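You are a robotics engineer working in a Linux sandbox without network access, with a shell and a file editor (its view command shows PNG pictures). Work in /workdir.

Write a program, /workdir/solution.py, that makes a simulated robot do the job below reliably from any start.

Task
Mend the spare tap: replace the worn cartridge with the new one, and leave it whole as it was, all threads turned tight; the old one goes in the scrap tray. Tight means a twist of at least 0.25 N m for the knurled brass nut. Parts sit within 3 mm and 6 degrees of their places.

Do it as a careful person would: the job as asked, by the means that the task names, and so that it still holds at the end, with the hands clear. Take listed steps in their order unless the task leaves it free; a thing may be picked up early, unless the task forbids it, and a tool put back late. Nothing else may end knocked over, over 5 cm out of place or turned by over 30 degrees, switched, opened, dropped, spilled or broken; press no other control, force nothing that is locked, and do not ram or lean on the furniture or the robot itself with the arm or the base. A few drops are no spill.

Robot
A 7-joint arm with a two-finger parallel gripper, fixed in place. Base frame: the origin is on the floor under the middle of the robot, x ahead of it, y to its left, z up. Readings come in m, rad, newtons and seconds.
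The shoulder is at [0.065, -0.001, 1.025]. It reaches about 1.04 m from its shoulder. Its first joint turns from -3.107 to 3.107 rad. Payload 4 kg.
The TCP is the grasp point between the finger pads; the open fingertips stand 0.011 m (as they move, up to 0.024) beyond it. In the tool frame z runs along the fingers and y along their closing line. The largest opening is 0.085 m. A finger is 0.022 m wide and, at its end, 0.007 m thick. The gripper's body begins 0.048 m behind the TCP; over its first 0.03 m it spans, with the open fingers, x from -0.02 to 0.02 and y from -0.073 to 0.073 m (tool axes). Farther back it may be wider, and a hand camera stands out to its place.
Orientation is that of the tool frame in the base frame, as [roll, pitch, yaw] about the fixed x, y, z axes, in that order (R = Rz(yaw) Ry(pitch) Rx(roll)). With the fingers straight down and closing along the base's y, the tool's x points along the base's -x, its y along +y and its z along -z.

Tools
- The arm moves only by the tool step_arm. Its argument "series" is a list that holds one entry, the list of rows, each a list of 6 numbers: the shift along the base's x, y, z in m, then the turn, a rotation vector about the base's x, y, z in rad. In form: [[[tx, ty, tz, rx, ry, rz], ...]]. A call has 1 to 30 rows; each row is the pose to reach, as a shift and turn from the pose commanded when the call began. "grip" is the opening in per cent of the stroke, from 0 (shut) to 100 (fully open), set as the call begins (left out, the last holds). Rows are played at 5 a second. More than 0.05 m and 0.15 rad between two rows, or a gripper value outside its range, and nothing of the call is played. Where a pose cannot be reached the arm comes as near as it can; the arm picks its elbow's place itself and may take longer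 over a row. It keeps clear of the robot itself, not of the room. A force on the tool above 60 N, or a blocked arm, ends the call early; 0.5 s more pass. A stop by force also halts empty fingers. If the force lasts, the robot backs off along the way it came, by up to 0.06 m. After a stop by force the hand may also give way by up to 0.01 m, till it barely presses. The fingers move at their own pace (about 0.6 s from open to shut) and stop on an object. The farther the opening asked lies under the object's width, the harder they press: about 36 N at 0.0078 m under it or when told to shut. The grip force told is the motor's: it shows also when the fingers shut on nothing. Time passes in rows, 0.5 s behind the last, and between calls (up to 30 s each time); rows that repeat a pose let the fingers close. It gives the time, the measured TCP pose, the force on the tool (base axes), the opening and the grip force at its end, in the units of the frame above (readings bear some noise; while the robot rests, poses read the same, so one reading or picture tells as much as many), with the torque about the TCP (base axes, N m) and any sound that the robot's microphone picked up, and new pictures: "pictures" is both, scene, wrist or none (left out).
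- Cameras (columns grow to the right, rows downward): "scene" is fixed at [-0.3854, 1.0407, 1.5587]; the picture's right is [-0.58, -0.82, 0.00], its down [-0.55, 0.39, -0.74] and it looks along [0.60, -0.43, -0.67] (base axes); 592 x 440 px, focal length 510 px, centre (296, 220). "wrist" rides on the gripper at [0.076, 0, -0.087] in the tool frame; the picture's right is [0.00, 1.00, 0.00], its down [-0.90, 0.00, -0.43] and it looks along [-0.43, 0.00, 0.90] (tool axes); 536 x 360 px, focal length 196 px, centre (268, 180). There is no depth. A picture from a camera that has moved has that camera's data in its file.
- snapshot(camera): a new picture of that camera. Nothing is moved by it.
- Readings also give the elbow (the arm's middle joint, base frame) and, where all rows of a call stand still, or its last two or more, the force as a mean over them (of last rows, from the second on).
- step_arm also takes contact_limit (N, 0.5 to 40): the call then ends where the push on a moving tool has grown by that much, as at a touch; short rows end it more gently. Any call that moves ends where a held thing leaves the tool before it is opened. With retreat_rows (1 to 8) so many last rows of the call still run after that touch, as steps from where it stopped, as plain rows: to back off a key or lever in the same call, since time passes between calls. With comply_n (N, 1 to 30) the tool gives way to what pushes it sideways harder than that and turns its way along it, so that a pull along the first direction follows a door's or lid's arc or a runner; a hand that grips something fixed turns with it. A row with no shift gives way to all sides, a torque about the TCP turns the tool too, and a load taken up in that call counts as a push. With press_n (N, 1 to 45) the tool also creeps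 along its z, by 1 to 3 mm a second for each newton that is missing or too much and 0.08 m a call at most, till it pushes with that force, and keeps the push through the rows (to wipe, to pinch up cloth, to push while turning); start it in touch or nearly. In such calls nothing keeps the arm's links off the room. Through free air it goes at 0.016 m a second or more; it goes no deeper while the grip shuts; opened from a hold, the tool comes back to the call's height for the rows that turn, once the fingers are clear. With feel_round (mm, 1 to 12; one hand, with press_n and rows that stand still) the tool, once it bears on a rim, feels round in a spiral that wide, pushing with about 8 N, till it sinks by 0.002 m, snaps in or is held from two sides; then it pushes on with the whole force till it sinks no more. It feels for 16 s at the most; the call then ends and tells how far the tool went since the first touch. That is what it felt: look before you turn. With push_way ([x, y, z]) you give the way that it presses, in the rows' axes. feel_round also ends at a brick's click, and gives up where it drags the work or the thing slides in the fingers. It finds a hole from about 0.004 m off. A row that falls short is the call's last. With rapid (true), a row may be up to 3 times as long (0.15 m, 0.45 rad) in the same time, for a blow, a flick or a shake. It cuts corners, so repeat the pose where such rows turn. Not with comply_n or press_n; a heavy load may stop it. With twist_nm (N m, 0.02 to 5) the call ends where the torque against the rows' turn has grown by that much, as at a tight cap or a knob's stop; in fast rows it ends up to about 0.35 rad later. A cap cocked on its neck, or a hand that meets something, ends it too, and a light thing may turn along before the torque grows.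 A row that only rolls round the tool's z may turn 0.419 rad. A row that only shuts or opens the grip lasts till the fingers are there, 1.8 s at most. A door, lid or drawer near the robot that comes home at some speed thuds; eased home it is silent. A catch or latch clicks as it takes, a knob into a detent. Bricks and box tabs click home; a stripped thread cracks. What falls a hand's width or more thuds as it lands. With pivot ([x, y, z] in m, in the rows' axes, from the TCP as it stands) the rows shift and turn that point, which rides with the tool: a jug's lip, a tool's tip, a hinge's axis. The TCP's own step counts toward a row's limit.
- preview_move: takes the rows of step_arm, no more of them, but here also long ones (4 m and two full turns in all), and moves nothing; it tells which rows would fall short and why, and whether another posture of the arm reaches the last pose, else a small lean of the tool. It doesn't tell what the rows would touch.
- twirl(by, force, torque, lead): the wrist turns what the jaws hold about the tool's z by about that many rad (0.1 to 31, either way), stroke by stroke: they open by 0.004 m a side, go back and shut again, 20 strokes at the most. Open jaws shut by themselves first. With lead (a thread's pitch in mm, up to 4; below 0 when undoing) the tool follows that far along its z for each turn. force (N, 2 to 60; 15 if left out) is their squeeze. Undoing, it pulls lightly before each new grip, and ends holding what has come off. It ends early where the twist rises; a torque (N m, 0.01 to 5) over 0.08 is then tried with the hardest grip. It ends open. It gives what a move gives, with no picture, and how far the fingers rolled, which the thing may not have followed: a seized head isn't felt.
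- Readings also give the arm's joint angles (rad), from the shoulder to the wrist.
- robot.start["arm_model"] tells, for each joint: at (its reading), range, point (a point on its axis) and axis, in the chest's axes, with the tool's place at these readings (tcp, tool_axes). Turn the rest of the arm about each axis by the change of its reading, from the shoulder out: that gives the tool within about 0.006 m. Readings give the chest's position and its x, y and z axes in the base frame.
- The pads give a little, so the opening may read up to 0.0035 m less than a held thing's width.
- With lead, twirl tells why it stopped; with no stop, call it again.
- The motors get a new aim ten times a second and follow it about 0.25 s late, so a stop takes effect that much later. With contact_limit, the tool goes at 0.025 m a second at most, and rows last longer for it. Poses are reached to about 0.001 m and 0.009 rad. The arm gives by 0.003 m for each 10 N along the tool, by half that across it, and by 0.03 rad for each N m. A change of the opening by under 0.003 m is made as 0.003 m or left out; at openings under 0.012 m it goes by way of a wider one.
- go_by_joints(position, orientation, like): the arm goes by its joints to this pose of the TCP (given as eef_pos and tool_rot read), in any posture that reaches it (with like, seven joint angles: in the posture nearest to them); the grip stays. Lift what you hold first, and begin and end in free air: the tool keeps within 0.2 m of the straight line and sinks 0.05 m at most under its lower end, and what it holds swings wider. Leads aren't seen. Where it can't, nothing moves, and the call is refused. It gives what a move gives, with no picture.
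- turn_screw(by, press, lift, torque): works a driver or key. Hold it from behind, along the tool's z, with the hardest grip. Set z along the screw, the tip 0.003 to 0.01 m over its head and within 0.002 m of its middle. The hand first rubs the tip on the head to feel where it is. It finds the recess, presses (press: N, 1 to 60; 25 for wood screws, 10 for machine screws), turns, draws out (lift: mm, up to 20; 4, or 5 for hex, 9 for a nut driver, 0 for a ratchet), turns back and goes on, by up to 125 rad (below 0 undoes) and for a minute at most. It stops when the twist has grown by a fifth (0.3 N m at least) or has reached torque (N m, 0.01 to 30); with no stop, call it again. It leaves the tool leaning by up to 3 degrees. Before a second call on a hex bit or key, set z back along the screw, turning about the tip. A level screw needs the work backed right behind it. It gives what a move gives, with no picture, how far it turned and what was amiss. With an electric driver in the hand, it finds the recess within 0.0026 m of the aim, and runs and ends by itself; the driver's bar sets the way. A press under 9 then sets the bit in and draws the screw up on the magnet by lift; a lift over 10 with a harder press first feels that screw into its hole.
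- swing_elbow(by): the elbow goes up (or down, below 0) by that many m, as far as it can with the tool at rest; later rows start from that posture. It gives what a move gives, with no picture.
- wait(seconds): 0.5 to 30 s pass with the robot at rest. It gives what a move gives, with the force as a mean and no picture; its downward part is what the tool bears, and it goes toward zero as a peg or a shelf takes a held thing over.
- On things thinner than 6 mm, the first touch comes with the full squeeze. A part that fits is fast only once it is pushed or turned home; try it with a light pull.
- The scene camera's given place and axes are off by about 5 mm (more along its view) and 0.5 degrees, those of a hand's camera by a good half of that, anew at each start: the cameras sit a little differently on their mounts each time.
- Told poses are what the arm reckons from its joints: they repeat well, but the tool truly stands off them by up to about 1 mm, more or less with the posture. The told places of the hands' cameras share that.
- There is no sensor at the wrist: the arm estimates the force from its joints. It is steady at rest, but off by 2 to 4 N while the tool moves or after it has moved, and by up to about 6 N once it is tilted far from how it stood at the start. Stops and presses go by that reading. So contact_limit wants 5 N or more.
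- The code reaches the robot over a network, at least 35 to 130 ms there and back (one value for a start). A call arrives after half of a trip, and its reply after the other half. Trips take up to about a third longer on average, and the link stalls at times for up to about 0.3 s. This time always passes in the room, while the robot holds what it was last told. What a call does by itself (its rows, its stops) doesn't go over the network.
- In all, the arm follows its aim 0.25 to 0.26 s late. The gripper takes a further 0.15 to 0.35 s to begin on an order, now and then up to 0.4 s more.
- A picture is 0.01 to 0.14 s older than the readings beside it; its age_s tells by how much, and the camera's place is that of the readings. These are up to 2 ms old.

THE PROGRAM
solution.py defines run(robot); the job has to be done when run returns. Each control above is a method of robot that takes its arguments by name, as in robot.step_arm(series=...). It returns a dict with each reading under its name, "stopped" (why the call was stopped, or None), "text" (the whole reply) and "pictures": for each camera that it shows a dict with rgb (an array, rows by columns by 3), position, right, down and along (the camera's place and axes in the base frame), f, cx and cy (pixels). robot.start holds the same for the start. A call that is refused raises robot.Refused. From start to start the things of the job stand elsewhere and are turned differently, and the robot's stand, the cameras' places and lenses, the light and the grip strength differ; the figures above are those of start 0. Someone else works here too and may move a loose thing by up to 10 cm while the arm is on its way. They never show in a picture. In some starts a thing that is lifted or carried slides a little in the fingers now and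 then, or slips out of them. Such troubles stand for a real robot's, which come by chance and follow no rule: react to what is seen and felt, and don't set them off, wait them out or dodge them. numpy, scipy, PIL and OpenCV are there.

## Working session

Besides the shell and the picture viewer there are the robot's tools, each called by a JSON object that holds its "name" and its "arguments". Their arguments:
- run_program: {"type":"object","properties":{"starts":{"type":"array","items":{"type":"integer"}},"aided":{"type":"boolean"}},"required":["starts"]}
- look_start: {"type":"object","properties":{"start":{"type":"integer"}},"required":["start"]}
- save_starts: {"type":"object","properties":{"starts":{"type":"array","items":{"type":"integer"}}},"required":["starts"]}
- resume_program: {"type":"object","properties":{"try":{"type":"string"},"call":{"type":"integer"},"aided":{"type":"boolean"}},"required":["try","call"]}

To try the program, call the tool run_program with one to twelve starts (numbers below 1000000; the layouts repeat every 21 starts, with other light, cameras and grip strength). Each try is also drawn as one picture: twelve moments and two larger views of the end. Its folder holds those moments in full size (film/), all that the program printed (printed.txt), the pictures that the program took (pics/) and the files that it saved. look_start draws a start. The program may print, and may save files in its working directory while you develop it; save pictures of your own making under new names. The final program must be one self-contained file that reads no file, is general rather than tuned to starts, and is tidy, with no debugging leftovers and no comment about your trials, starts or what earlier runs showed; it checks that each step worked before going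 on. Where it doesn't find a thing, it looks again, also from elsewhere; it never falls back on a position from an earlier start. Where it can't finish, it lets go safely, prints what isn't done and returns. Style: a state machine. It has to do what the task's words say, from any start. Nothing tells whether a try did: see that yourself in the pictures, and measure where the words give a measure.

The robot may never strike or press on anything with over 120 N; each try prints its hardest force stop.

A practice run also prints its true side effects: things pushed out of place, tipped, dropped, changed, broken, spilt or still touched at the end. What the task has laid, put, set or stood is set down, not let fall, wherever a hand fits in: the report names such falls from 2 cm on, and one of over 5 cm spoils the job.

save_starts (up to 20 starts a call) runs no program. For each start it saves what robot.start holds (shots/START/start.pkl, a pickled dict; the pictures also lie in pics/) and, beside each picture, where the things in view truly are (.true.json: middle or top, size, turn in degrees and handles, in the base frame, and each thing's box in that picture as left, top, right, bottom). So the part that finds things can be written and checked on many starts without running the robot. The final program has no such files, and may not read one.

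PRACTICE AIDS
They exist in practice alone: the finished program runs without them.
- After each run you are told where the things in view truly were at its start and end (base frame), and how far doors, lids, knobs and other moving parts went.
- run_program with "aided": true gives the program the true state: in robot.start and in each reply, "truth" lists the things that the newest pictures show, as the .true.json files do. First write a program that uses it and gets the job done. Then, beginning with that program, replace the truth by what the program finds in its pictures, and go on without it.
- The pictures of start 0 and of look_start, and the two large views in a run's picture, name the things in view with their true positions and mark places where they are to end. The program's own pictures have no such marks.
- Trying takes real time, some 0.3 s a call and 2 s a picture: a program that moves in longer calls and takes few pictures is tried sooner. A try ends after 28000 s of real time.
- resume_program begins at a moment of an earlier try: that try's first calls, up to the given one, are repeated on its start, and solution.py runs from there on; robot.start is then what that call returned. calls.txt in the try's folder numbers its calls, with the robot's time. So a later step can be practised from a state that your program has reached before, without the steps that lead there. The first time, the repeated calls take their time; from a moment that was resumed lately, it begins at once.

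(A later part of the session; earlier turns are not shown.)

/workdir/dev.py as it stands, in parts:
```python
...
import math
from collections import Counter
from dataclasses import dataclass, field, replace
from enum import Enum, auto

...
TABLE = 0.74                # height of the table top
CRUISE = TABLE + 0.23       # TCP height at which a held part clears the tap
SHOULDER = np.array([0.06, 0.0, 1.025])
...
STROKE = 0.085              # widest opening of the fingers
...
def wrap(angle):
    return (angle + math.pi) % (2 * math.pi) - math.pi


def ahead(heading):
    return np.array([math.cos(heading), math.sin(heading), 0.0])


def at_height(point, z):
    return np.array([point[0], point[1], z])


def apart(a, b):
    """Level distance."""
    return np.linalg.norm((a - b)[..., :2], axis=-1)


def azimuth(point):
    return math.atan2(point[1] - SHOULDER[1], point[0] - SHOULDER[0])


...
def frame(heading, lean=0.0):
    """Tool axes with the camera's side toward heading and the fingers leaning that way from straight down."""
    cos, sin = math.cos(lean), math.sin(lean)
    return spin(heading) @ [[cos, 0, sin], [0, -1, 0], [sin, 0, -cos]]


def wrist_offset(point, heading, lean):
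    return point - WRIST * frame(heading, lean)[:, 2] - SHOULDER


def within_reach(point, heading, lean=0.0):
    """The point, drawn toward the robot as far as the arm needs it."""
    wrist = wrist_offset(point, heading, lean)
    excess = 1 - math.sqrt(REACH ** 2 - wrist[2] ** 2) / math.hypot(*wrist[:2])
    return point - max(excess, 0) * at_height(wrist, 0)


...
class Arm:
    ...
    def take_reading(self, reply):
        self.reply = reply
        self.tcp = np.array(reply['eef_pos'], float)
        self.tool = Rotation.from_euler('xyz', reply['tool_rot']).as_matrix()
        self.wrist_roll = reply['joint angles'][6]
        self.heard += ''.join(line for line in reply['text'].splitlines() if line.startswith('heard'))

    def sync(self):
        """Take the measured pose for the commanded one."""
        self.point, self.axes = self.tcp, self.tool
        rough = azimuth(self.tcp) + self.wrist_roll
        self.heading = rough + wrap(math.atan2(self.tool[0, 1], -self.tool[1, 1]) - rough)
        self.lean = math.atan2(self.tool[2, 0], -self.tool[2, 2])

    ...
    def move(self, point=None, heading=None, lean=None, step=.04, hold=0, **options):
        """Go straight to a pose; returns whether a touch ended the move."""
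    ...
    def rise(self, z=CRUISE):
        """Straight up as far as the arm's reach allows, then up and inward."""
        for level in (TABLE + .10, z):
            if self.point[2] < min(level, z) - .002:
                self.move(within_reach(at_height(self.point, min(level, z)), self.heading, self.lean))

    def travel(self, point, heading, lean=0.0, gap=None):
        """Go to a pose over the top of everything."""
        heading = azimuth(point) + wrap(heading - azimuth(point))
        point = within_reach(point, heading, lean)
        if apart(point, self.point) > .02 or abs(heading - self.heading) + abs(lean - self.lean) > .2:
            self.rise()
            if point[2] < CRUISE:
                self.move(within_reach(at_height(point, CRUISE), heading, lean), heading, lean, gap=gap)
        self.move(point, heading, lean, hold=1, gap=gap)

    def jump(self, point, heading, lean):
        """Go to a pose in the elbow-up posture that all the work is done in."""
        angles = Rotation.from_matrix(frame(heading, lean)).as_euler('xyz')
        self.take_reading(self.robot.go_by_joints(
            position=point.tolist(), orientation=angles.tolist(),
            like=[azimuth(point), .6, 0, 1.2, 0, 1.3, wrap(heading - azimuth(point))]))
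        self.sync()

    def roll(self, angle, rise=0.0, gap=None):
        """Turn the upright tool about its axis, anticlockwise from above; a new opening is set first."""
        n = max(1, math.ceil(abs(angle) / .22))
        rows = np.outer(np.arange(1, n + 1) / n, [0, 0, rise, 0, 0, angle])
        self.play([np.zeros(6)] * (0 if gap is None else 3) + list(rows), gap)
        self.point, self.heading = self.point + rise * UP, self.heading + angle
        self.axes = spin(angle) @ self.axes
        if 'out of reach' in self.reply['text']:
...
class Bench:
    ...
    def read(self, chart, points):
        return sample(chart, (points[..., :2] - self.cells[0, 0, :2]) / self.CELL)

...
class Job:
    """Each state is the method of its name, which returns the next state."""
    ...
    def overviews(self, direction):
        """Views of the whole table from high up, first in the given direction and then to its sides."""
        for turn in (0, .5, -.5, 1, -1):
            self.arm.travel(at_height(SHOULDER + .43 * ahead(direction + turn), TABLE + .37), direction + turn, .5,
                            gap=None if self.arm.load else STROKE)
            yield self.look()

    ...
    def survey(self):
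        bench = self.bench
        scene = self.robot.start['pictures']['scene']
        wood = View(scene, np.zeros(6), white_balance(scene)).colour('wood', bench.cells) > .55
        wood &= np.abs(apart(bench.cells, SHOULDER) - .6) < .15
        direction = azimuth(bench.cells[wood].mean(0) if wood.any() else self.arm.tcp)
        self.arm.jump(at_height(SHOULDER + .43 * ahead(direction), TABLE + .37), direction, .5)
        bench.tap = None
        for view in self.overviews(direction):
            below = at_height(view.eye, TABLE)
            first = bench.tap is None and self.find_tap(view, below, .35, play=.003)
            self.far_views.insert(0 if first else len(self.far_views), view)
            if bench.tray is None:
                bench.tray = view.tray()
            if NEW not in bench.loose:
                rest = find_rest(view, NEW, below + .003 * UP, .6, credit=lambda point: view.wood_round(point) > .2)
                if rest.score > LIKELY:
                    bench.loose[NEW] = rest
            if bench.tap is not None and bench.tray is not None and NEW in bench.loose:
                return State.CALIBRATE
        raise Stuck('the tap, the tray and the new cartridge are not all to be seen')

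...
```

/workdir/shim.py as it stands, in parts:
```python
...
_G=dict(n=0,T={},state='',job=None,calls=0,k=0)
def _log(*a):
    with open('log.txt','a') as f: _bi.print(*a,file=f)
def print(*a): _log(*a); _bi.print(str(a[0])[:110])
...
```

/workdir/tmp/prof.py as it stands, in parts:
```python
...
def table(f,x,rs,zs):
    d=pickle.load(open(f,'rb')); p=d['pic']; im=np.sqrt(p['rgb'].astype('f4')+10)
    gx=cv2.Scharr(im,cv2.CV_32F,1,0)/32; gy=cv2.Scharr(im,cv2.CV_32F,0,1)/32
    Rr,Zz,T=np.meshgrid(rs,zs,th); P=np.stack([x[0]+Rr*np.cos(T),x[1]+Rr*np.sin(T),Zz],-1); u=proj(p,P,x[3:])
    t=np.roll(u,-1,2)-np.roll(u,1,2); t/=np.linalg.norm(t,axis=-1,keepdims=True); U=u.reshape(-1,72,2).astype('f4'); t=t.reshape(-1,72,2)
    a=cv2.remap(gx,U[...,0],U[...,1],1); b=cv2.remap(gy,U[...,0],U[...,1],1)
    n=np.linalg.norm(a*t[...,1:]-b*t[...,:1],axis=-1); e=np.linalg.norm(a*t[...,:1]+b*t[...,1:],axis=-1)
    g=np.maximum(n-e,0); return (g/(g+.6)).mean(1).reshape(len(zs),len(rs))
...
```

```bash
cd /workdir && cat runs/024_start49/joints.txt | cut -c1-140; uniq runs/024_start49/log.txt | head -50 | cut -c1-170
```

```text
389.6 pick_up [0.82, 0.81, -0.4, 0.93, 0.3, 1.45, 1.04] az 0.98 r 0.61 z 0.97 turn 1.21 lean -0.0
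391.3 pick_up [0.35, 0.79, -0.66, 1.2, -0.04, 1.15, 1.37] az 0.92 r 0.59 z 0.97 turn 1.26 lean 0.5
392.9 pick_up [0.34, 0.96, -0.63, 1.36, 0.0, 0.87, 1.45] az 0.92 r 0.59 z 0.84 turn 1.26 lean 0.5
395.2 pick_up [0.34, 0.79, -0.67, 1.2, -0.03, 1.15, 1.36] az 0.92 r 0.59 z 0.97 turn 1.26 lean 0.5
398.9 pick_up [0.9, 0.64, -0.16, 1.08, 0.1, 1.42, -0.07] az 0.98 r 0.56 z 1.01 turn -0.0 lean 0.01
411.9 pick_up [0.93, 0.71, 0.28, 1.08, -0.18, 1.37, -1.66] az 0.8 r 0.58 z 0.97 turn -1.78 lean -0.0
413.4 pick_up [0.93, 0.83, 0.25, 1.28, -0.22, 1.05, -1.62] az 0.8 r 0.58 z 0.84 turn -1.78 lean -0.0
416.0 pick_up [0.93, 0.83, 0.25, 1.28, -0.21, 1.06, -1.62] az 0.8 r 0.58 z 0.84 turn -1.77 lean 0.0
417.4 pick_up [0.93, 0.85, 0.25, 1.3, -0.22, 1.02, -1.62] az 0.8 r 0.58 z 0.83 turn -1.77 lean 0.0
418.4 pick_up [0.93, 0.85, 0.25, 1.29, -0.22, 1.02, -1.62] az 0.8 r 0.58 z 0.83 turn -1.77 lean 0.0
419.3 pick_up [0.93, 0.85, 0.25, 1.3, -0.22, 1.02, -1.62] az 0.8 r 0.58 z 0.83 turn -1.77 lean 0.0
422.1 pick_up [0.92, 0.92, 0.23, 1.33, -0.24, 0.92, -1.6] az 0.8 r 0.58 z 0.78 turn -1.77 lean 0.0
423.7 pick_up [0.92, 0.92, 0.23, 1.33, -0.24, 0.92, -1.6] az 0.8 r 0.58 z 0.78 turn -1.77 lean -0.0
425.3 pick_up [0.93, 0.86, 0.24, 1.31, -0.22, 1.0, -1.61] az 0.8 r 0.58 z 0.82 turn -1.77 lean -0.0
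426.0 pick_up [0.93, 0.83, 0.25, 1.29, -0.22, 1.05, -1.62] az 0.8 r 0.58 z 0.84 turn -1.77 lean 0.0
427.4 pick_up [0.93, 0.71, 0.27, 1.09, -0.18, 1.37, -1.65] az 0.8 r 0.58 z 0.97 turn -1.77 lean 0.0
433.7 set_down [0.56, 0.63, -0.23, 1.24, 0.14, 1.28, 0.49] az 0.69 r 0.55 z 0.97 turn 0.59 lean 0.0
434.7 set_down [0.63, 0.73, -0.22, 1.06, 0.15, 1.37, 0.46] az 0.73 r 0.58 z 0.97 turn 0.55 lean -0.0
436.1 set_down [0.62, 0.8, -0.21, 1.22, 0.17, 1.13, 0.44] az 0.73 r 0.58 z 0.88 turn 0.55 lean 0.0
437.2 set_down [0.63, 0.88, -0.2, 1.28, 0.19, 0.99, 0.43] az 0.73 r 0.58 z 0.82 turn 0.55 lean 0.0
438.2 set_down [0.62, 0.88, -0.2, 1.27, 0.18, 1.01, 0.43] az 0.73 r 0.58 z 0.82 turn 0.55 lean 0.0
439.1 set_down [0.63, 0.88, -0.2, 1.28, 0.19, 1.0, 0.43] az 0.73 r 0.58 z 0.82 turn 0.55 lean 0.0
443.0 set_down [0.63, 0.94, -0.19, 1.31, 0.2, 0.92, 0.42] az 0.73 r 0.58 z 0.78 turn 0.56 lean 0.0
444.1 set_down [0.63, 0.94, -0.19, 1.31, 0.2, 0.92, 0.42] az 0.73 r 0.58 z 0.78 turn 0.56 lean 0.0
445.3 set_down [0.62, 0.87, -0.21, 1.27, 0.19, 1.02, 0.43] az 0.73 r 0.58 z 0.83 turn 0.56 lean 0.0
446.5 pick_up [0.62, 0.85, -0.21, 1.26, 0.18, 1.05, 0.43] az 0.73 r 0.58 z 0.84 turn 0.55 lean 0.0
447.9 pick_up [0.62, 0.73, -0.23, 1.06, 0.16, 1.37, 0.46] az 0.73 r 0.58 z 0.97 turn 0.55 lean 0.0
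453.2 pick_up [0.91, 0.73, 0.39, 1.07, -0.27, 1.39, -2.07] az 0.73 r 0.58 z 0.97 turn -2.24 lean -0.0
454.4 pick_up [0.94, 0.74, 0.47, 1.08, -0.32, 1.4, -2.38] az 0.73 r 0.58 z 0.97 turn -2.59 lean -0.01
456.0 pick_up [0.94, 0.86, 0.43, 1.27, -0.37, 1.09, -2.33] az 0.73 r 0.58 z 0.84 turn -2.59 lean -0.0
459.9 pick_up [0.87, 0.76, 0.35, 1.49, -0.48, 0.84, -2.19] az 0.73 r 0.58 z 0.84 turn -2.59 lean -0.18
460.9 pick_up [0.87, 0.78, 0.34, 1.5, -0.49, 0.81, -2.17] az 0.73 r 0.58 z 0.83 turn -2.59 lean -0.18
461.8 pick_up [0.86, 0.78, 0.34, 1.51, -0.5, 0.8, -2.17] az 0.73 r 0.58 z 0.83 turn -2.6 lean -0.19
462.8 pick_up [0.87, 0.78, 0.35, 1.5, -0.49, 0.81, -2.18] az 0.73 r 0.58 z 0.83 turn -2.6 lean -0.18
465.5 pick_up [0.85, 0.86, 0.3, 1.53, -0.53, 0.7, -2.14] az 0.73 r 0.58 z 0.78 turn -2.6 lean -0.18
467.4 pick_up [0.85, 0.86, 0.3, 1.53, -0.53, 0.7, -2.14] az 0.73 r 0.58 z 0.78 turn -2.6 lean -0.18
469.1 pick_up [0.87, 0.79, 0.34, 1.51, -0.5, 0.78, -2.17] az 0.73 r 0.58 z 0.82 turn -2.6 lean -0.18
470.7 recover [0.87, 0.79, 0.34, 1.51, -0.5, 0.78, -2.17] az 0.73 r 0.58 z 0.82 turn -2.6 lean -0.18
471.5 recover [0.88, 0.76, 0.36, 1.49, -0.48, 0.84, -2.19] az 0.73 r 0.58 z 0.84 turn -2.6 lean -0.18
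473.0 recover [0.91, 0.61, 0.43, 1.31, -0.39, 1.15, -2.3] az 0.73 r 0.58 z 0.97 turn -2.6 lean -0.18
478.4 recover [0.65, 0.58, -0.14, 1.18, 0.08, 1.39, -0.05] az 0.73 r 0.54 z 1.01 turn -0.0 lean -0.0
479.1 recover [0.65, 0.58, -0.14, 1.18, 0.08, 1.39, -0.06] az 0.73 r 0.54 z 1.01 turn -0.0 lean 0.0
481.7 recover [0.56, 0.67, -0.26, 1.18, 0.17, 1.32, 0.48] az 0.7 r 0.56 z 0.97 turn 0.6 lean -0.01
483.3 recover [0.57, 0.8, -0.24, 1.37, 0.21, 1.0, 0.45] az 0.7 r 0.56 z 0.84 turn 0.6 lean -0.01
487.5 pick_up [0.56, 0.67, -0.27, 1.18, 0.17, 1.32, 0.48] az 0.7 r 0.56 z 0.97 turn 0.6 lean -0.0
490.8 pick_up [0.38, 0.73, -0.65, 1.18, 0.42, 1.36, 1.92] az 0.7 r 0.55 z 0.97 turn 2.2 lean 0.01
492.4 pick_up [0.39, 0.86, -0.59, 1.38, 0.5, 1.06, 1.84] az 0.7 r 0.55 z 0.84 turn 2.2 lean 0.01
496.2 pick_up [0.38, 0.72, -0.65, 1.18, 0.42, 1.36, 1.92] az 0.7 r 0.55 z 0.97 turn 2.2 lean 0.0
497.5 pick_up [0.58, 0.58, -0.52, 1.46, 0.7, 1.14, 1.6] az 0.71 r 0.55 z 0.97 turn 2.19 lean -0.37
499.1 pick_up [0.64, 0.74, -0.41, 1.64, 0.86, 0.86, 1.37] az 0.71 r 0.55 z 0.84 turn 2.19 lean -0.37
500.5 pick_up [0.65, 0.78, -0.38, 1.65, 0.9, 0.81, 1.32] az 0.71 r 0.55 z 0.81 turn 2.19 lean -0.37
503.3 pick_up [0.69, 0.87, -0.32, 1.68, 0.98, 0.72, 1.23] az 0.71 r 0.55 z 0.76 turn 2.19 lean -0.37
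505.1 pick_up [0.69, 0.86, -0.32, 1.68, 0.98, 0.72, 1.23] az 0.71 r 0.55 z 0.76 turn 2.19 lean -0.37
506.9 pick_up [0.66, 0.8, -0.37, 1.66, 0.91, 0.79, 1.31] az 0.71 r 0.55 z 0.81 turn 2.19 lean -0.37
507.8 pick_up [0.64, 0.74, -0.41, 1.64, 0.87, 0.86, 1.37] az 0.71 r 0.55 z 0.84 turn 2.19 lean -0.37
509.1 pick_up [0.58, 0.58, -0.52, 1.47, 0.7, 1.13, 1.6] az 0.71 r 0.55 z 0.97 turn 2.19 lean -0.37
516.6 set_down [0.04, 0.21, -0.52, 2.11, -0.41, 0.38, 0.82] az 0.66 r 0.46 z 0.97 turn 0.33 lean 0.56
517.6 set_down [0.03, 0.18, -0.53, 2.17, -0.47, 0.28, 0.8] az 0.66 r 0.45 z 0.97 turn 0.26 lean 0.6
519.5 set_down [-0.22, 0.85, -1.06, 2.35, -0.06, -0.84, 0.79] az 0.71 r 0.56 z 0.97 turn 0.2 lean 1.2
520.9 set_down [-0.12, 1.17, -0.88, 2.36, 0.12, -1.1, 0.88] az 0.71 r 0.56 z 0.87 turn 0.2 lean 1.2
522.0 set_down [-0.1, 1.35, -0.79, 2.31, 0.25, -1.18, 0.92] az 0.71 r 0.56 z 0.81 turn 0.2 lean 1.2
523.0 set_down [-0.1, 1.35, -0.79, 2.32, 0.25, -1.18, 0.92] az 0.71 r 0.56 z 0.81 turn 0.2 lean 1.2
523.9 set_down [-0.09, 1.35, -0.78, 2.31, 0.25, -1.19, 0.93] az 0.71 r 0.56 z 0.81 turn 0.2 lean 1.2
527.8 set_down [-0.08, 1.45, -0.73, 2.26, 0.33, -1.22, 0.93] az 0.71 r 0.56 z 0.77 turn 0.2 lean 1.2
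529.0 set_down [-0.08, 1.45, -0.73, 2.26, 0.33, -1.22, 0.93] az 0.71 r 0.56 z 0.77 turn 0.2 lean 1.2
530.1 set_down [-0.13, 1.41, -0.72, 2.4, 0.35, -1.29, 0.95] az 0.69 r 0.53 z 0.79 turn 0.22 lean 1.2
531.7 pick_up [-0.13, 1.26, -0.78, 2.45, 0.24, -1.24, 0.91] az 0.69 r 0.53 z 0.84 turn 0.21 lean 1.2
533.2 pick_up [-0.28, 0.82, -1.06, 2.45, -0.02, -0.89, 0.76] az 0.69 r 0.53 z 0.97 turn 0.22 lean 1.2
536.3 pick_up [0.77, 0.69, 0.13, 1.11, -0.09, 1.35, 0.26] az 0.71 r 0.57 z 0.97 turn 0.2 lean 0.0
537.9 pick_up [0.76, 0.82, 0.1, 1.3, -0.08, 1.03, 0.26] az 0.71 r 0.58 z 0.84 turn 0.2 lean -0.01
541.4 pick_up [0.76, 0.69, 0.1, 1.1, -0.06, 1.35, 0.25] az 0.71 r 0.58 z 0.97 turn 0.2 lean -0.0
542.9 pick_up [0.76, 1.08, 0.13, 0.37, -0.03, 2.05, 0.23] az 0.71 r 0.58 z 0.97 turn 0.22 lean -0.37
544.6 pick_up [0.77, 1.14, 0.12, 0.65, -0.03, 1.71, 0.22] az 0.71 r 0.58 z 0.84 turn 0.22 lean -0.37
546.0 pick_up [0.77, 1.16, 0.11, 0.66, -0.03, 1.68, 0.22] az 0.71 r 0.58 z 0.83 turn 0.22 lean -0.37
547.0 pick_up [0.77, 1.16, 0.11, 0.67, -0.03, 1.68, 0.21] az 0.71 r 0.58 z 0.83 turn 0.21 lean -0.37
547.9 pick_up [0.77, 1.16, 0.11, 0.67, -0.03, 1.68, 0.21] az 0.71 r 0.58 z 0.83 turn 0.21 lean -0.37
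550.7 pick_up [0.77, 1.22, 0.11, 0.7, -0.03, 1.59, 0.21] az 0.71 r 0.58 z 0.78 turn 0.21 lean -0.37
552.3 pick_up [0.77, 1.21, 0.11, 0.7, -0.03, 1.59, 0.21] az 0.71 r 0.58 z 0.78 turn 0.21 lean -0.37
553.9 pick_up [0.77, 1.17, 0.11, 0.68, -0.03, 1.66, 0.21] az 0.71 r 0.58 z 0.82 turn 0.21 lean -0.37
554.6 pick_up [0.77, 1.14, 0.11, 0.65, -0.02, 1.71, 0.21] az 0.71 r 0.58 z 0.84 turn 0.21 lean -0.37
556.1 pick_up [0.76, 1.08, 0.11, 0.38, -0.01, 2.05, 0.22] az 0.7 r 0.58 z 0.97 turn 0.21 lean -0.37
561.0 set_down [0.22, 0.16, -0.32, 2.17, -0.6, 0.3, 0.92] az 0.66 r 0.45 z 0.97 turn 0.26 lean 0.6
563.5 set_down [-0.31, 1.05, -1.3, 2.35, -0.28, -0.9, 1.16] az 0.71 r 0.56 z 0.97 turn 0.2 lean 1.2
564.8 set_down [-0.23, 1.38, -1.09, 2.35, 0.01, -1.1, 1.22] az 0.71 r 0.56 z 0.86 turn 0.2 lean 1.2
565.9 set_down [-0.23, 1.55, -0.99, 2.3, 0.17, -1.13, 1.24] az 0.71 r 0.56 z 0.8 turn 0.2 lean 1.2
566.9 set_down [-0.22, 1.54, -0.99, 2.3, 0.17, -1.13, 1.24] az 0.71 r 0.56 z 0.8 turn 0.2 lean 1.2
567.8 set_down [-0.23, 1.54, -0.99, 2.3, 0.18, -1.12, 1.24] az 0.71 r 0.56 z 0.8 turn 0.21 lean 1.2
571.8 set_down [-0.24, 1.65, -0.92, 2.24, 0.29, -1.12, 1.24] az 0.71 r 0.56 z 0.76 turn 0.21 lean 1.21
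573.1 set_down [-0.24, 1.64, -0.93, 2.25, 0.27, -1.12, 1.25] az 0.71 r 0.56 z 0.76 turn 0.21 lean 1.2
574.3 set_down [-0.29, 1.6, -0.92, 2.38, 0.27, -1.18, 1.26] az 0.69 r 0.53 z 0.78 turn 0.22 lean 1.2
575.8 pick_up [-0.28, 1.45, -1.02, 2.44, 0.12, -1.18, 1.24] az 0.69 r 0.53 z 0.84 turn 0.22 lean 1.2
577.2 pick_up [-0.37, 1.03, -1.31, 2.45, -0.25, -0.93, 1.13] az 0.7 r 0.53 z 0.97 turn 0.22 lean 1.2
580.7 pick_up [0.7, 0.69, -0.03, 1.11, 0.02, 1.34, 0.59] az 0.71 r 0.57 z 0.97 turn 0.6 lean 0.0
582.3 pick_up [0.69, 0.82, -0.04, 1.3, 0.03, 1.03, 0.59] az 0.71 r 0.57 z 0.84 turn 0.6 lean -0.0
585.6 pick_up [0.69, 0.82, -0.04, 1.29, 0.03, 1.03, 0.59] az 0.71 r 0.58 z 0.84 turn 0.6 lean -0.0
587.0 pick_up [0.7, 0.87, -0.01, 1.32, 0.01, 0.95, 0.6] az 0.71 r 0.58 z 0.8 turn 0.6 lean -0.0
588.0 pick_up [0.7, 0.87, -0.01, 1.33, 0.01, 0.94, 0.6] az 0.71 r 0.58 z 0.8 turn 0.6 lean -0.0
588.9 pick_up [0.71, 0.87, -0.01, 1.33, 0.01, 0.94, 0.6] az 0.71 r 0.58 z 0.8 turn 0.6 lean -0.0
591.2 pick_up [0.7, 0.93, -0.01, 1.35, 0.01, 0.87, 0.59] az 0.71 r 0.58 z 0.77 turn 0.59 lean 0.0
593.0 pick_up [0.7, 0.93, -0.01, 1.35, 0.01, 0.87, 0.59] az 0.71 r 0.58 z 0.77 turn 0.59 lean 0.0
594.6 pick_up [0.7, 0.87, -0.02, 1.32, 0.01, 0.95, 0.59] az 0.71 r 0.58 z 0.81 turn 0.59 lean 0.0
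595.3 pick_up [0.7, 0.82, -0.02, 1.3, 0.01, 1.03, 0.59] az 0.71 r 0.58 z 0.84 turn 0.59 lean 0.0
596.7 pick_up [0.69, 0.7, -0.03, 1.09, 0.02, 1.35, 0.58] az 0.71 r 0.58 z 0.97 turn 0.59 lean 0.0
   tray [0.639, 0.342, 0.744] 
[387.9] pick_up nut (pic 1)
   grasp turn 1.21 lean 0.5 release 0.5 ease -0.133
   rest nut 0.015 True 0.0 [0.4067, 0.4965, 0.74] 0.0 0 err [-56.3, 78.5, 4.0] tilt 90 35.0 0.8
   rest nut 0.16 False 0.23 [0.4641, 0.4152, 0.7419] 0.0 0 err [1.1, -2.8, 5.9] tilt 90 35.0 0.2
   rest nut 0.12 False 0.09 [0.4403, 0.4563, 0.7761] 0.0 0 err [-22.7, 38.3, 40.1] tilt 90 35.0 0.2
   rest nut 0.16 True 0.38 [0.4635, 0.4163, 0.742] 1.6 -56 err [0.5, -1.7, 6.0] tilt 90 35.0 5.3
   rest nut 0.12 True 0.13 [0.4335, 0.4519, 0.7758] 1.6 82 err [-29.5, 33.9, 39.8] tilt 90 35.0 3.0
   grasp turn -1.77 lean 0 release 1.2 ease 0.016
   rest nut 0.015 True 0.46 [0.4625, 0.418, 0.7409] 1.6 125 err [-0.5, 0.0, 4.9] tilt 90 35.0 1.2
   grasp turn -1.77 lean 0 release 0 ease 0.012
[427.4] set_down nut (pic 4)
   spot [0.495, 0.39, 0.74] radius 0.584 edge 0.14 tall 0.355 turn 0.55 ease 0.029
   lowered, excess 0.6 gap 0.0475 30.7 F [-0.5, 0.5, 1.1]
[445.3] pick_up nut (pic 5)
   grasp turn -2.59 lean -0.18 release 1.2 ease 0.03
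   rest nut 0.015 True 0.41 [0.4948, 0.3879, 0.7399] 1.6 -107 err [-1.2, -2.1, 4.9] tilt 90 164.0 2.0
   grasp turn -2.6 lean -0.18 release 1.2 ease 0.029
PICK_UP: the nut slipped out of the fingers
   at [0.4947, 0.3862, 0.8158] 0.0372 0.0 stopped in row 5: the held thing left the tool; th []
    [([0.483, 0.358, 0.755], 164.0, 180)]
[469.1] recover nut (pic 6)
   rest nut 0.16 False 0.36 [0.4854, 0.3595, 0.7418] 0.0 0 err [2.4, 1.5, 1.8] tilt 180 164.0 0.3
   rest nut 0.12 False 0.1 [0.4227, 0.4857, 0.7762] 0.0 0 err [-60.3, 127.7, 36.2] tilt 180 164.0 0.2
   grasp turn 0.6 lean 0 release 0 ease 0.03
   rest nut 0.015 True 0.37 [0.4827, 0.3581, 0.7408] 3.1 0 err [-0.3, 0.1, 0.8] tilt 180 164.0 1.6
   grasp turn 2.19 lean -0.37 release 1.2 ease 0.029
[483.3] pick_up nut (pic 8)
   grasp turn 2.19 lean -0.37 release 1.2 ease 0.029
   rest nut 0.015 True 0.36 [0.4817, 0.3579, 0.7398] 3.1 0 err [-1.3, -0.1, -0.2] tilt 180 164.0 1.8
   grasp turn 2.19 lean -0.37 release 1.2 ease 0.028
[509.1] set_down nut (pic 9)
   spot [0.495, 0.375, 0.74] radius 0.574 edge 0.13 tall 0.37 turn 0.2 ease 0.026
   lowered, excess 1.8 gap 0.0488 30.7 F [0.5, 4.6, 0.8]
[530.1] pick_up nut (pic 10)
   grasp turn 0.2 lean -0.18 release 1.2 ease 0.026
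   rest nut 0.015 True 0.56 [0.4984, 0.3732, 0.74] 1.6 52 err [0.4, 0.2, 3.0] tilt 90 -38.0 1.6
   grasp turn 0.21 lean -0.37 release 1.2 ease 0.021
[556.1] set_down nut (pic 11)
   spot [0.495, 0.375, 0.74] radius 0.574 edge 0.13 tall 0.37 turn 0.2 ease 0.026
   lowered, excess -0.2 gap 0.0485 30.5 F [0.9, 4.0, 2.3]
[574.3] pick_up nut (pic 12)
   grasp turn 0.6 lean 0 release 0 ease 0.026
   rest nut 0.015 True 0.63 [0.4959, 0.3757, 0.7401] 0.0 0 err [-0.1, -0.3, 0.1] tilt 0 -119.0 1.8
   grasp turn 0.6 lean 0 release 0 ease 0.025
Not done: the nut is not home on the tap; the dome is not home on the tap; the lever is not home on the tap.
```

```bash
cd /workdir && (cat dev.py shim.py restore.py; cat <<'EOF'
def run(robot):
    j=Job(robot); a=j.arm; _G['job']=j
    print(str(a.reply['joint angles'])+str(a.tcp)+str((a.heading,a.lean)))
    out=azimuth(a.point)
    P=at_height(SHOULDER+.43*ahead(out),TABLE+.37)
    a.move(P); print(str(a.reply['joint angles'])+str(a.tcp))
    for lean in (0,.5):
        try:
            a.jump(P,out,lean); print(str(a.reply['joint angles'])+str(a.tcp)); _log(a.reply['text'][:600])
        except robot.Refused as e:
            _log('refused',e); print('refused')
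EOF
) > solution.py
```

```text
(no output)
```

{"name": "resume_program", "arguments": {"try": "023_start49", "call": 290}}

```text
start 49: the program ran to its end; ended at 541 s after 3 calls; force stops 0; side effects: none; picture: runs/025_start49/film.png
truly, at the start (base frame, m): spare tap middle [0.368, 0.546, 0.806], turned -54.0 degrees; new cartridge middle [0.167, 0.726, 0.781], turned 139.0 degrees; chrome dome middle [0.399, 0.503, 0.879], turned -54.0 degrees; tap lever middle [0.381, 0.529, 0.918], turned -54.0 degrees; scrap top [0.642, 0.344, 0.744], turned -51.0 degrees
truly, at the end (base frame, m): spare tap middle [0.369, 0.546, 0.806], turned -54.0 degrees; new cartridge middle [0.4, 0.503, 0.88], turned -177.0 degrees; red washer middle [0.4, 0.504, 0.884], turned -49.0 degrees; knurled brass nut middle [0.467, 0.419, 0.755], turned -35.0 degrees; chrome dome middle [0.555, 0.466, 0.761], turned 161.0 degrees; tap lever middle [0.722, 0.174, 0.756], turned -165.0 degrees; worn cartridge middle [0.639, 0.341, 0.78], turned -140.0 degrees; scrap top [0.642, 0.344, 0.744], turned -51.0 degrees
[0.391, 1.194, -1.255, 1.211, -2.037, -1.436, 2.998][0.4404 0.4488 0.8375](1.3650111484935077, -0.007000008877
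[0.131, 0.712, -1.585, 1.293, -2.407, -1.794, 2.979][0.3384 0.3274 1.11  ]
refused
[0.48, -0.054, -0.36, 1.824, -0.037, 0.869, 0.038][0.3387 0.3287 1.1096]
```

```bash
cd /workdir && cat runs/025_start49/log.txt | cut -c1-400 | head -30; tail -5 runs/025_start49/calls.txt
```

```text
[0.391, 1.194, -1.255, 1.211, -2.037, -1.436, 2.998][0.4404 0.4488 0.8375](1.3650111484935077, -0.0070000088776284745)
[0.131, 0.712, -1.585, 1.293, -2.407, -1.794, 2.979][0.3384 0.3274 1.11  ]
refused it found no way there; nothing moved
refused
[0.48, -0.054, -0.36, 1.824, -0.037, 0.869, 0.038][0.3387 0.3287 1.1096]
t: 540.8
eef_pos: [0.3387, 0.3287, 1.1096]
tool_rot: [-3.141, -0.499, 0.866]
force: [1.1, 1.5, 0.9]
moment: [-0.22, 0.28, 0.19]
finger_gap: 0.0
finger_force: 25.0
joint angles: [0.48, -0.054, -0.36, 1.824, -0.037, 0.869, 0.038]
elbow: [0.0408, -0.017, 1.445]
chest position: [0.0001, -0.0001, 1.0249]
chest axes: [[1.0, 0.0, 0.0], [0.0, 1.0, 0.0], [0.0, 0.0, 1.0]]
288 518.9 s step_arm
289 519.6 s step_arm
290 524.9 s step_arm
291 527.9 s step_arm
292 540.8 s go_by_joints
```

```bash
cd /workdir && python3 - <<'EOF'
s=open('dev.py').read()
def rep(a,b):
    global s
    assert s.count(a)==1,(s.count(a),a)
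    s=s.replace(a,b)
rep("from collections import Counter\n","from collections import Counter\nfrom contextlib import suppress\n")
rep('''def wrist_offset(point''','''def lookout(direction):
    """The place of the TCP from which the wrist camera oversees the table."""
    return at_height(SHOULDER + .43 * ahead(direction), TABLE + .37)


def wrist_offset(point''')
rep("        self.wrist_roll = reply['joint angles'][6]\n","        self.wrist_bend, self.wrist_roll = reply['joint angles'][5:7]\n")
rep('''    def travel(self, point, heading, lean=0.0, gap=None):
        """Go to a pose over the top of everything."""
        heading = azimuth(point) + wrap(heading - azimuth(point))
        point = within_reach(point, heading, lean)
        if apart(point, self.point) > .02 or abs(heading - self.heading) + abs(lean - self.lean) > .2:
            self.rise()
            if point[2] < CRUISE:
                self.move(within_reach(at_height(point, CRUISE), heading, lean), heading, lean, gap=gap)
        self.move(point, heading, lean, hold=1, gap=gap)

    def jump(self, point, heading, lean):
        """Go to a pose in the elbow-up posture that all the work is done in."""
        angles = Rotation.from_matrix(frame(heading, lean)).as_euler('xyz')
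        self.take_reading(self.robot.go_by_joints(
            position=point.tolist(), orientation=angles.tolist(),
            like=[azimuth(point), .6, 0, 1.2, 0, 1.3, wrap(heading - azimuth(point))]))
        self.sync()
''','''    def travel(self, point, heading, lean=0.0, gap=None):
        """Go to a pose over the top of everything, righting the wrist if leaning far has flipped it over."""
        heading = azimuth(point) + wrap(heading - azimuth(point))
        point = within_reach(point, heading, lean)
        for first in (True, False):
            if apart(point, self.point) > .02 or abs(heading - self.heading) + abs(lean - self.lean) > .2:
                self.rise()
                self.move(within_reach(at_height(point, max(point[2], CRUISE)), heading, lean), heading, lean, gap=gap)
            if not (first and lean < .2 and self.wrist_bend < 0):
                break
            self.rise()
            self.move(lookout(azimuth(point)))
            self.take_posture(azimuth(point))
        self.move(point, heading, lean, hold=1, gap=gap)

    def take_posture(self, direction):
        """Go by the joints to the lookout, in the elbow-up posture that all the work is done in."""
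        for lean in (.5, .7, .3):
            with suppress(self.robot.Refused):
                self.take_reading(self.robot.go_by_joints(
                    position=lookout(direction).tolist(), like=[direction, .6, 0, 1.2, 0, 1.3, 0],
                    orientation=Rotation.from_matrix(frame(direction, lean)).as_euler('xyz').tolist()))
                break
        self.sync()
''')
rep('''            self.arm.travel(at_height(SHOULDER + .43 * ahead(direction + turn), TABLE + .37), direction + turn, .5,
                            gap=None if self.arm.load else STROKE)
''','''            self.arm.travel(lookout(direction + turn), direction + turn, .5, gap=None if self.arm.load else STROKE)
''')
rep("        self.arm.jump(at_height(SHOULDER + .43 * ahead(direction), TABLE + .37), direction, .5)\n","        self.arm.take_posture(direction)\n")
open('dev.py','w').write(s)
EOF
awk 'length>120' dev.py; python3 -c "import ast;ast.parse(open('dev.py').read())"; cat dev.py shim.py > solution.py
```

```text
(no output)
```

{"name": "run_program", "arguments": {"starts": [63,65,66,67,68,69,70,71,72,73,74,75], "aided": true}}

```text
start 63: the program ran to its end; ended at 686 s after 365 calls; force stops 0; side effects: none; picture: runs/026_start63/film.png
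truly, at the start (base frame, m): spare tap middle [0.288, 0.573, 0.806], turned -65.0 degrees; new cartridge middle [0.061, 0.843, 0.781], turned -40.0 degrees; chrome dome middle [0.31, 0.524, 0.879], turned -65.0 degrees; tap lever middle [0.297, 0.553, 0.918], turned -65.0 degrees; scrap top [0.495, 0.389, 0.744], turned -66.0 degrees; scrap tray middle [0.495, 0.389, 0.755], turned -66.0 degrees
truly, at the end (base frame, m): spare tap middle [0.289, 0.572, 0.806], turned -65.0 degrees; chrome dome middle [0.311, 0.524, 0.879], turned -78.0 degrees; tap lever middle [0.297, 0.553, 0.918], turned -66.0 degrees; worn cartridge middle [0.497, 0.388, 0.78], turned -138.0 degrees; scrap top [0.495, 0.389, 0.744], turned -66.0 degrees; scrap tray middle [0.495, 0.389, 0.755], turned -66.0 degrees
The tap is mended.

start 65: the program ran to its end; ended at 439 s after 232 calls; force stops 0; side effects: none; picture: runs/026_start65/film.png
truly, at the start (base frame, m): spare tap middle [0.199, 0.471, 0.806], turned 13.0 degrees; new cartridge middle [0.063, 0.63, 0.781], turned -13.0 degrees; chrome dome middle [0.251, 0.483, 0.879], turned 13.0 degrees; tap lever middle [0.219, 0.476, 0.918], turned 13.0 degrees; scrap top [0.479, 0.162, 0.744], turned -70.0 degrees; scrap tray middle [0.479, 0.162, 0.755], turned -70.0 degrees
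truly, at the end (base frame, m): spare tap middle [0.199, 0.471, 0.806], turned 13.0 degrees; new cartridge middle [0.063, 0.63, 0.781], turned -13.0 degrees; red washer middle [0.465, 0.406, 0.742], turned -74.0 degrees; knurled brass nut middle [0.404, 0.402, 0.755], turned -56.0 degrees; chrome dome middle [0.165, 0.601, 0.761], turned -18.0 degrees; tap lever middle [0.439, 0.522, 0.756], turned -126.0 degrees; worn cartridge middle [0.248, 0.475, 0.896], turned 34.0 degrees; scrap top [0.479, 0.162, 0.744], turned -70.0 degrees
TAKE_OFF: the worn cartridge slipped out of the fingers
PICK_UP: the fingers missed the worn cartridge
PICK_UP: the worn cartridge is not to be seen
Not done: the new cartridge is not home on the tap; the washer is not home on the tap; the nut is not home on

start 66: the program ran to its end; ended at 642 s after 361 calls; force stops 0; side effects: none; picture: runs/026_start66/film.png
truly, at the start (base frame, m): spare tap middle [0.345, 0.534, 0.806], turned -58.0 degrees; new cartridge middle [0.12, 0.813, 0.781], turned 163.0 degrees; chrome dome middle [0.373, 0.488, 0.879], turned -58.0 degrees; tap lever middle [0.356, 0.516, 0.918], turned -58.0 degrees; scrap top [0.563, 0.352, 0.744], turned -34.0 degrees; scrap tray middle [0.563, 0.352, 0.755], turned -34.0 degrees
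truly, at the end (base frame, m): spare tap middle [0.345, 0.533, 0.806], turned -58.0 degrees; chrome dome middle [0.373, 0.488, 0.879], turned -59.0 degrees; tap lever middle [0.356, 0.515, 0.918], turned -59.0 degrees; worn cartridge middle [0.566, 0.351, 0.78], turned -145.0 degrees; scrap top [0.563, 0.352, 0.744], turned -34.0 degrees; scrap tray middle [0.563, 0.352, 0.755], turned -34.0 degrees
The tap is mended.

start 67: the program ran to its end; ended at 663 s after 363 calls; force stops 0; side effects: none; picture: runs/026_start67/film.png
truly, at the start (base frame, m): spare tap middle [0.302, 0.501, 0.806], turned -23.0 degrees; new cartridge middle [-0.031, 0.716, 0.781], turned 135.0 degrees; chrome dome middle [0.351, 0.48, 0.879], turned -23.0 degrees; tap lever middle [0.321, 0.493, 0.918], turned -23.0 degrees; scrap top [0.403, 0.212, 0.744], turned -51.0 degrees; scrap tray middle [0.403, 0.212, 0.755], turned -51.0 degrees
truly, at the end (base frame, m): spare tap middle [0.302, 0.501, 0.806], turned -23.0 degrees; chrome dome middle [0.351, 0.48, 0.879], turned -23.0 degrees; tap lever middle [0.321, 0.493, 0.918], turned -24.0 degrees; worn cartridge middle [0.405, 0.21, 0.78], turned -125.0 degrees; scrap top [0.403, 0.212, 0.744], turned -51.0 degrees; scrap tray middle [0.403, 0.212, 0.755], turned -51.0 degrees
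SET_DOWN: the new cartridge slipped out of the fingers
The tap is mended.

start 68: the program ran to its end; ended at 670 s after 364 calls; force stops 0; side effects: none; picture: runs/026_start68/film.png
truly, at the start (base frame, m): spare tap middle [0.251, 0.44, 0.806], turned -46.0 degrees; new cartridge middle [-0.004, 0.725, 0.781], turned -22.0 degrees; chrome dome middle [0.288, 0.401, 0.879], turned -46.0 degrees; tap lever middle [0.266, 0.425, 0.918], turned -46.0 degrees; scrap top [0.443, 0.244, 0.744], turned -62.0 degrees; scrap tray middle [0.443, 0.244, 0.755], turned -62.0 degrees
truly, at the end (base frame, m): spare tap middle [0.251, 0.44, 0.806], turned -46.0 degrees; chrome dome middle [0.288, 0.401, 0.879], turned -45.0 degrees; tap lever middle [0.266, 0.425, 0.918], turned -46.0 degrees; worn cartridge middle [0.443, 0.245, 0.78], turned -147.0 degrees; scrap top [0.443, 0.244, 0.744], turned -62.0 degrees; scrap tray middle [0.443, 0.244, 0.755], turned -62.0 degrees
felt 605.0 [0.2895, 0.4002, 0.8945][-0.7, 0.1, 2.1] mean force: [-0.99, -0.65, 3.76] the tool went since the f
The tap is mended.

start 69: the program ran to its end; ended at 793 s after 427 calls; force stops 0; side effects: none; picture: runs/026_start69/film.png
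truly, at the start (base frame, m): spare tap middle [0.37, 0.621, 0.806], turned -49.0 degrees; new cartridge middle [0.044, 0.736, 0.781], turned -43.0 degrees; chrome dome middle [0.404, 0.58, 0.879], turned -49.0 degrees; tap lever middle [0.383, 0.605, 0.918], turned -49.0 degrees; scrap top [0.458, 0.314, 0.744], turned -79.0 degrees; scrap tray middle [0.458, 0.314, 0.755], turned -79.0 degrees
truly, at the end (base frame, m): spare tap middle [0.37, 0.62, 0.806], turned -49.0 degrees; chrome dome middle [0.405, 0.58, 0.879], turned -58.0 degrees; tap lever middle [0.384, 0.604, 0.918], turned -49.0 degrees; worn cartridge middle [0.46, 0.316, 0.78], turned -141.0 degrees; scrap top [0.458, 0.314, 0.744], turned -79.0 degrees; scrap tray middle [0.458, 0.314, 0.755], turned -79.0 degrees
SET_DOWN: the lever slipped out of the fingers
PICK_UP: the lever slipped out of the fingers
The tap is mended.

start 70: the program ran to its end; ended at 648 s after 363 calls; force stops 0; side effects: none; picture: runs/026_start70/film.png
truly, at the start (base frame, m): spare tap middle [0.368, 0.546, 0.806], turned -54.0 degrees; new cartridge middle [0.167, 0.726, 0.781], turned 139.0 degrees; chrome dome middle [0.399, 0.503, 0.879], turned -54.0 degrees; tap lever middle [0.381, 0.529, 0.918], turned -54.0 degrees; scrap top [0.642, 0.344, 0.744], turned -51.0 degrees
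truly, at the end (base frame, m): spare tap middle [0.369, 0.546, 0.806], turned -54.0 degrees; chrome dome middle [0.399, 0.503, 0.879], turned -135.0 degrees; tap lever middle [0.381, 0.529, 0.918], turned -55.0 degrees; worn cartridge middle [0.639, 0.338, 0.78], turned -150.0 degrees; scrap top [0.642, 0.344, 0.744], turned -51.0 degrees
The tap is mended.

start 71: the program ran to its end; ended at 584 s after 331 calls; force stops 0; side effects: none; picture: runs/026_start71/film.png
truly, at the start (base frame, m): spare tap middle [0.372, 0.363, 0.806], turned -81.0 degrees; new cartridge middle [0.131, 0.619, 0.781], turned 130.0 degrees; chrome dome middle [0.38, 0.311, 0.879], turned -81.0 degrees; tap lever middle [0.376, 0.343, 0.918], turned -81.0 degrees; scrap top [0.49, 0.136, 0.744], turned -44.0 degrees; scrap tray middle [0.49, 0.136, 0.755], turned -44.0 degrees
truly, at the end (base frame, m): spare tap middle [0.372, 0.363, 0.806], turned -82.0 degrees; chrome dome middle [0.379, 0.31, 0.879], turned -78.0 degrees; tap lever middle [0.375, 0.342, 0.918], turned -82.0 degrees; worn cartridge middle [0.491, 0.135, 0.78], turned -163.0 degrees; scrap top [0.49, 0.136, 0.744], turned -44.0 degrees; scrap tray middle [0.49, 0.136, 0.755], turned -44.0 degrees
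The tap is mended.

start 72: the program ran to its end; ended at 598 s after 338 calls; force stops 0; side effects: none; picture: runs/026_start72/film.png
truly, at the start (base frame, m): spare tap middle [0.307, 0.377, 0.806], turned -28.0 degrees; new cartridge middle [0.009, 0.652, 0.781], turned 53.0 degrees; chrome dome middle [0.354, 0.352, 0.879], turned -28.0 degrees; tap lever middle [0.326, 0.367, 0.918], turned -28.0 degrees; scrap top [0.465, 0.2, 0.744], turned -48.0 degrees
truly, at the end (base frame, m): spare tap middle [0.308, 0.377, 0.806], turned -28.0 degrees; chrome dome middle [0.354, 0.351, 0.879], turned -44.0 degrees; tap lever middle [0.326, 0.367, 0.918], turned -28.0 degrees; worn cartridge middle [0.466, 0.2, 0.78], turned -127.0 degrees; scrap top [0.465, 0.2, 0.744], turned -48.0 degrees; scrap tray middle [0.465, 0.2, 0.755], turned -48.0 degrees
The tap is mended.

start 73: the program ran to its end; ended at 671 s after 374 calls; force stops 0; side effects: none; picture: runs/026_start73/film.png
truly, at the start (base frame, m): spare tap middle [0.492, 0.464, 0.806], turned -57.0 degrees; new cartridge middle [0.196, 0.788, 0.781], turned -151.0 degrees; chrome dome middle [0.521, 0.419, 0.879], turned -57.0 degrees; tap lever middle [0.504, 0.446, 0.918], turned -57.0 degrees; scrap top [0.697, 0.289, 0.744], turned -50.0 degrees
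truly, at the end (base frame, m): spare tap middle [0.492, 0.464, 0.806], turned -57.0 degrees; chrome dome middle [0.521, 0.419, 0.879], turned -52.0 degrees; tap lever middle [0.504, 0.446, 0.918], turned -58.0 degrees; worn cartridge middle [0.679, 0.281, 0.78], turned -149.0 degrees; scrap top [0.697, 0.289, 0.744], turned -50.0 degrees; scrap tray middle [0.697, 0.289, 0.755], turned -50.0 degrees
felt 590.5 [0.5211, 0.4175, 0.8997][2.5, 1.6, 0.9] mean force: [1.61, -2.16, 8.01] the tool went since the fir
FIT: the dome stays 4 mm above its seat
The tap is mended.

start 74: the program ran to its end; ended at 646 s after 357 calls; force stops 0; side effects: none; picture: runs/026_start74/film.png
truly, at the start (base frame, m): spare tap middle [0.206, 0.577, 0.806], turned 5.0 degrees; new cartridge middle [0.041, 0.757, 0.781], turned 171.0 degrees; chrome dome middle [0.259, 0.582, 0.879], turned 5.0 degrees; tap lever middle [0.227, 0.579, 0.918], turned 5.0 degrees; scrap top [0.496, 0.253, 0.744], turned -63.0 degrees; scrap tray middle [0.496, 0.253, 0.755], turned -63.0 degrees
truly, at the end (base frame, m): spare tap middle [0.206, 0.577, 0.806], turned 5.0 degrees; chrome dome middle [0.259, 0.582, 0.879], turned 5.0 degrees; tap lever middle [0.227, 0.579, 0.918], turned 6.0 degrees; worn cartridge middle [0.497, 0.251, 0.78], turned -110.0 degrees; scrap top [0.496, 0.253, 0.744], turned -63.0 degrees
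The tap is mended.

start 75: the program ran to its end; ended at 657 s after 366 calls; force stops 0; side effects: none; picture: runs/026_start75/film.png
truly, at the start (base frame, m): spare tap middle [0.437, 0.547, 0.806], turned -35.0 degrees; new cartridge middle [0.134, 0.804, 0.781], turned 52.0 degrees; chrome dome middle [0.481, 0.517, 0.879], turned -35.0 degrees; tap lever middle [0.455, 0.535, 0.918], turned -35.0 degrees; scrap top [0.543, 0.295, 0.744], turned -45.0 degrees; scrap tray middle [0.543, 0.295, 0.755], turned -45.0 degrees
truly, at the end (base frame, m): spare tap middle [0.437, 0.547, 0.806], turned -35.0 degrees; chrome dome middle [0.481, 0.516, 0.879], turned -37.0 degrees; tap lever middle [0.455, 0.535, 0.918], turned -35.0 degrees; worn cartridge middle [0.542, 0.293, 0.78], turned -129.0 degrees; scrap top [0.543, 0.295, 0.744], turned -45.0 degrees; scrap tray middle [0.543, 0.295, 0.755], turned -45.0 degrees
felt 635.7 [0.4803, 0.5176, 0.9268][-0.2, 1.0, 1.7] mean force: [-1.85, -0.22, 4.35] the tool went since the f
The tap is mended.
```

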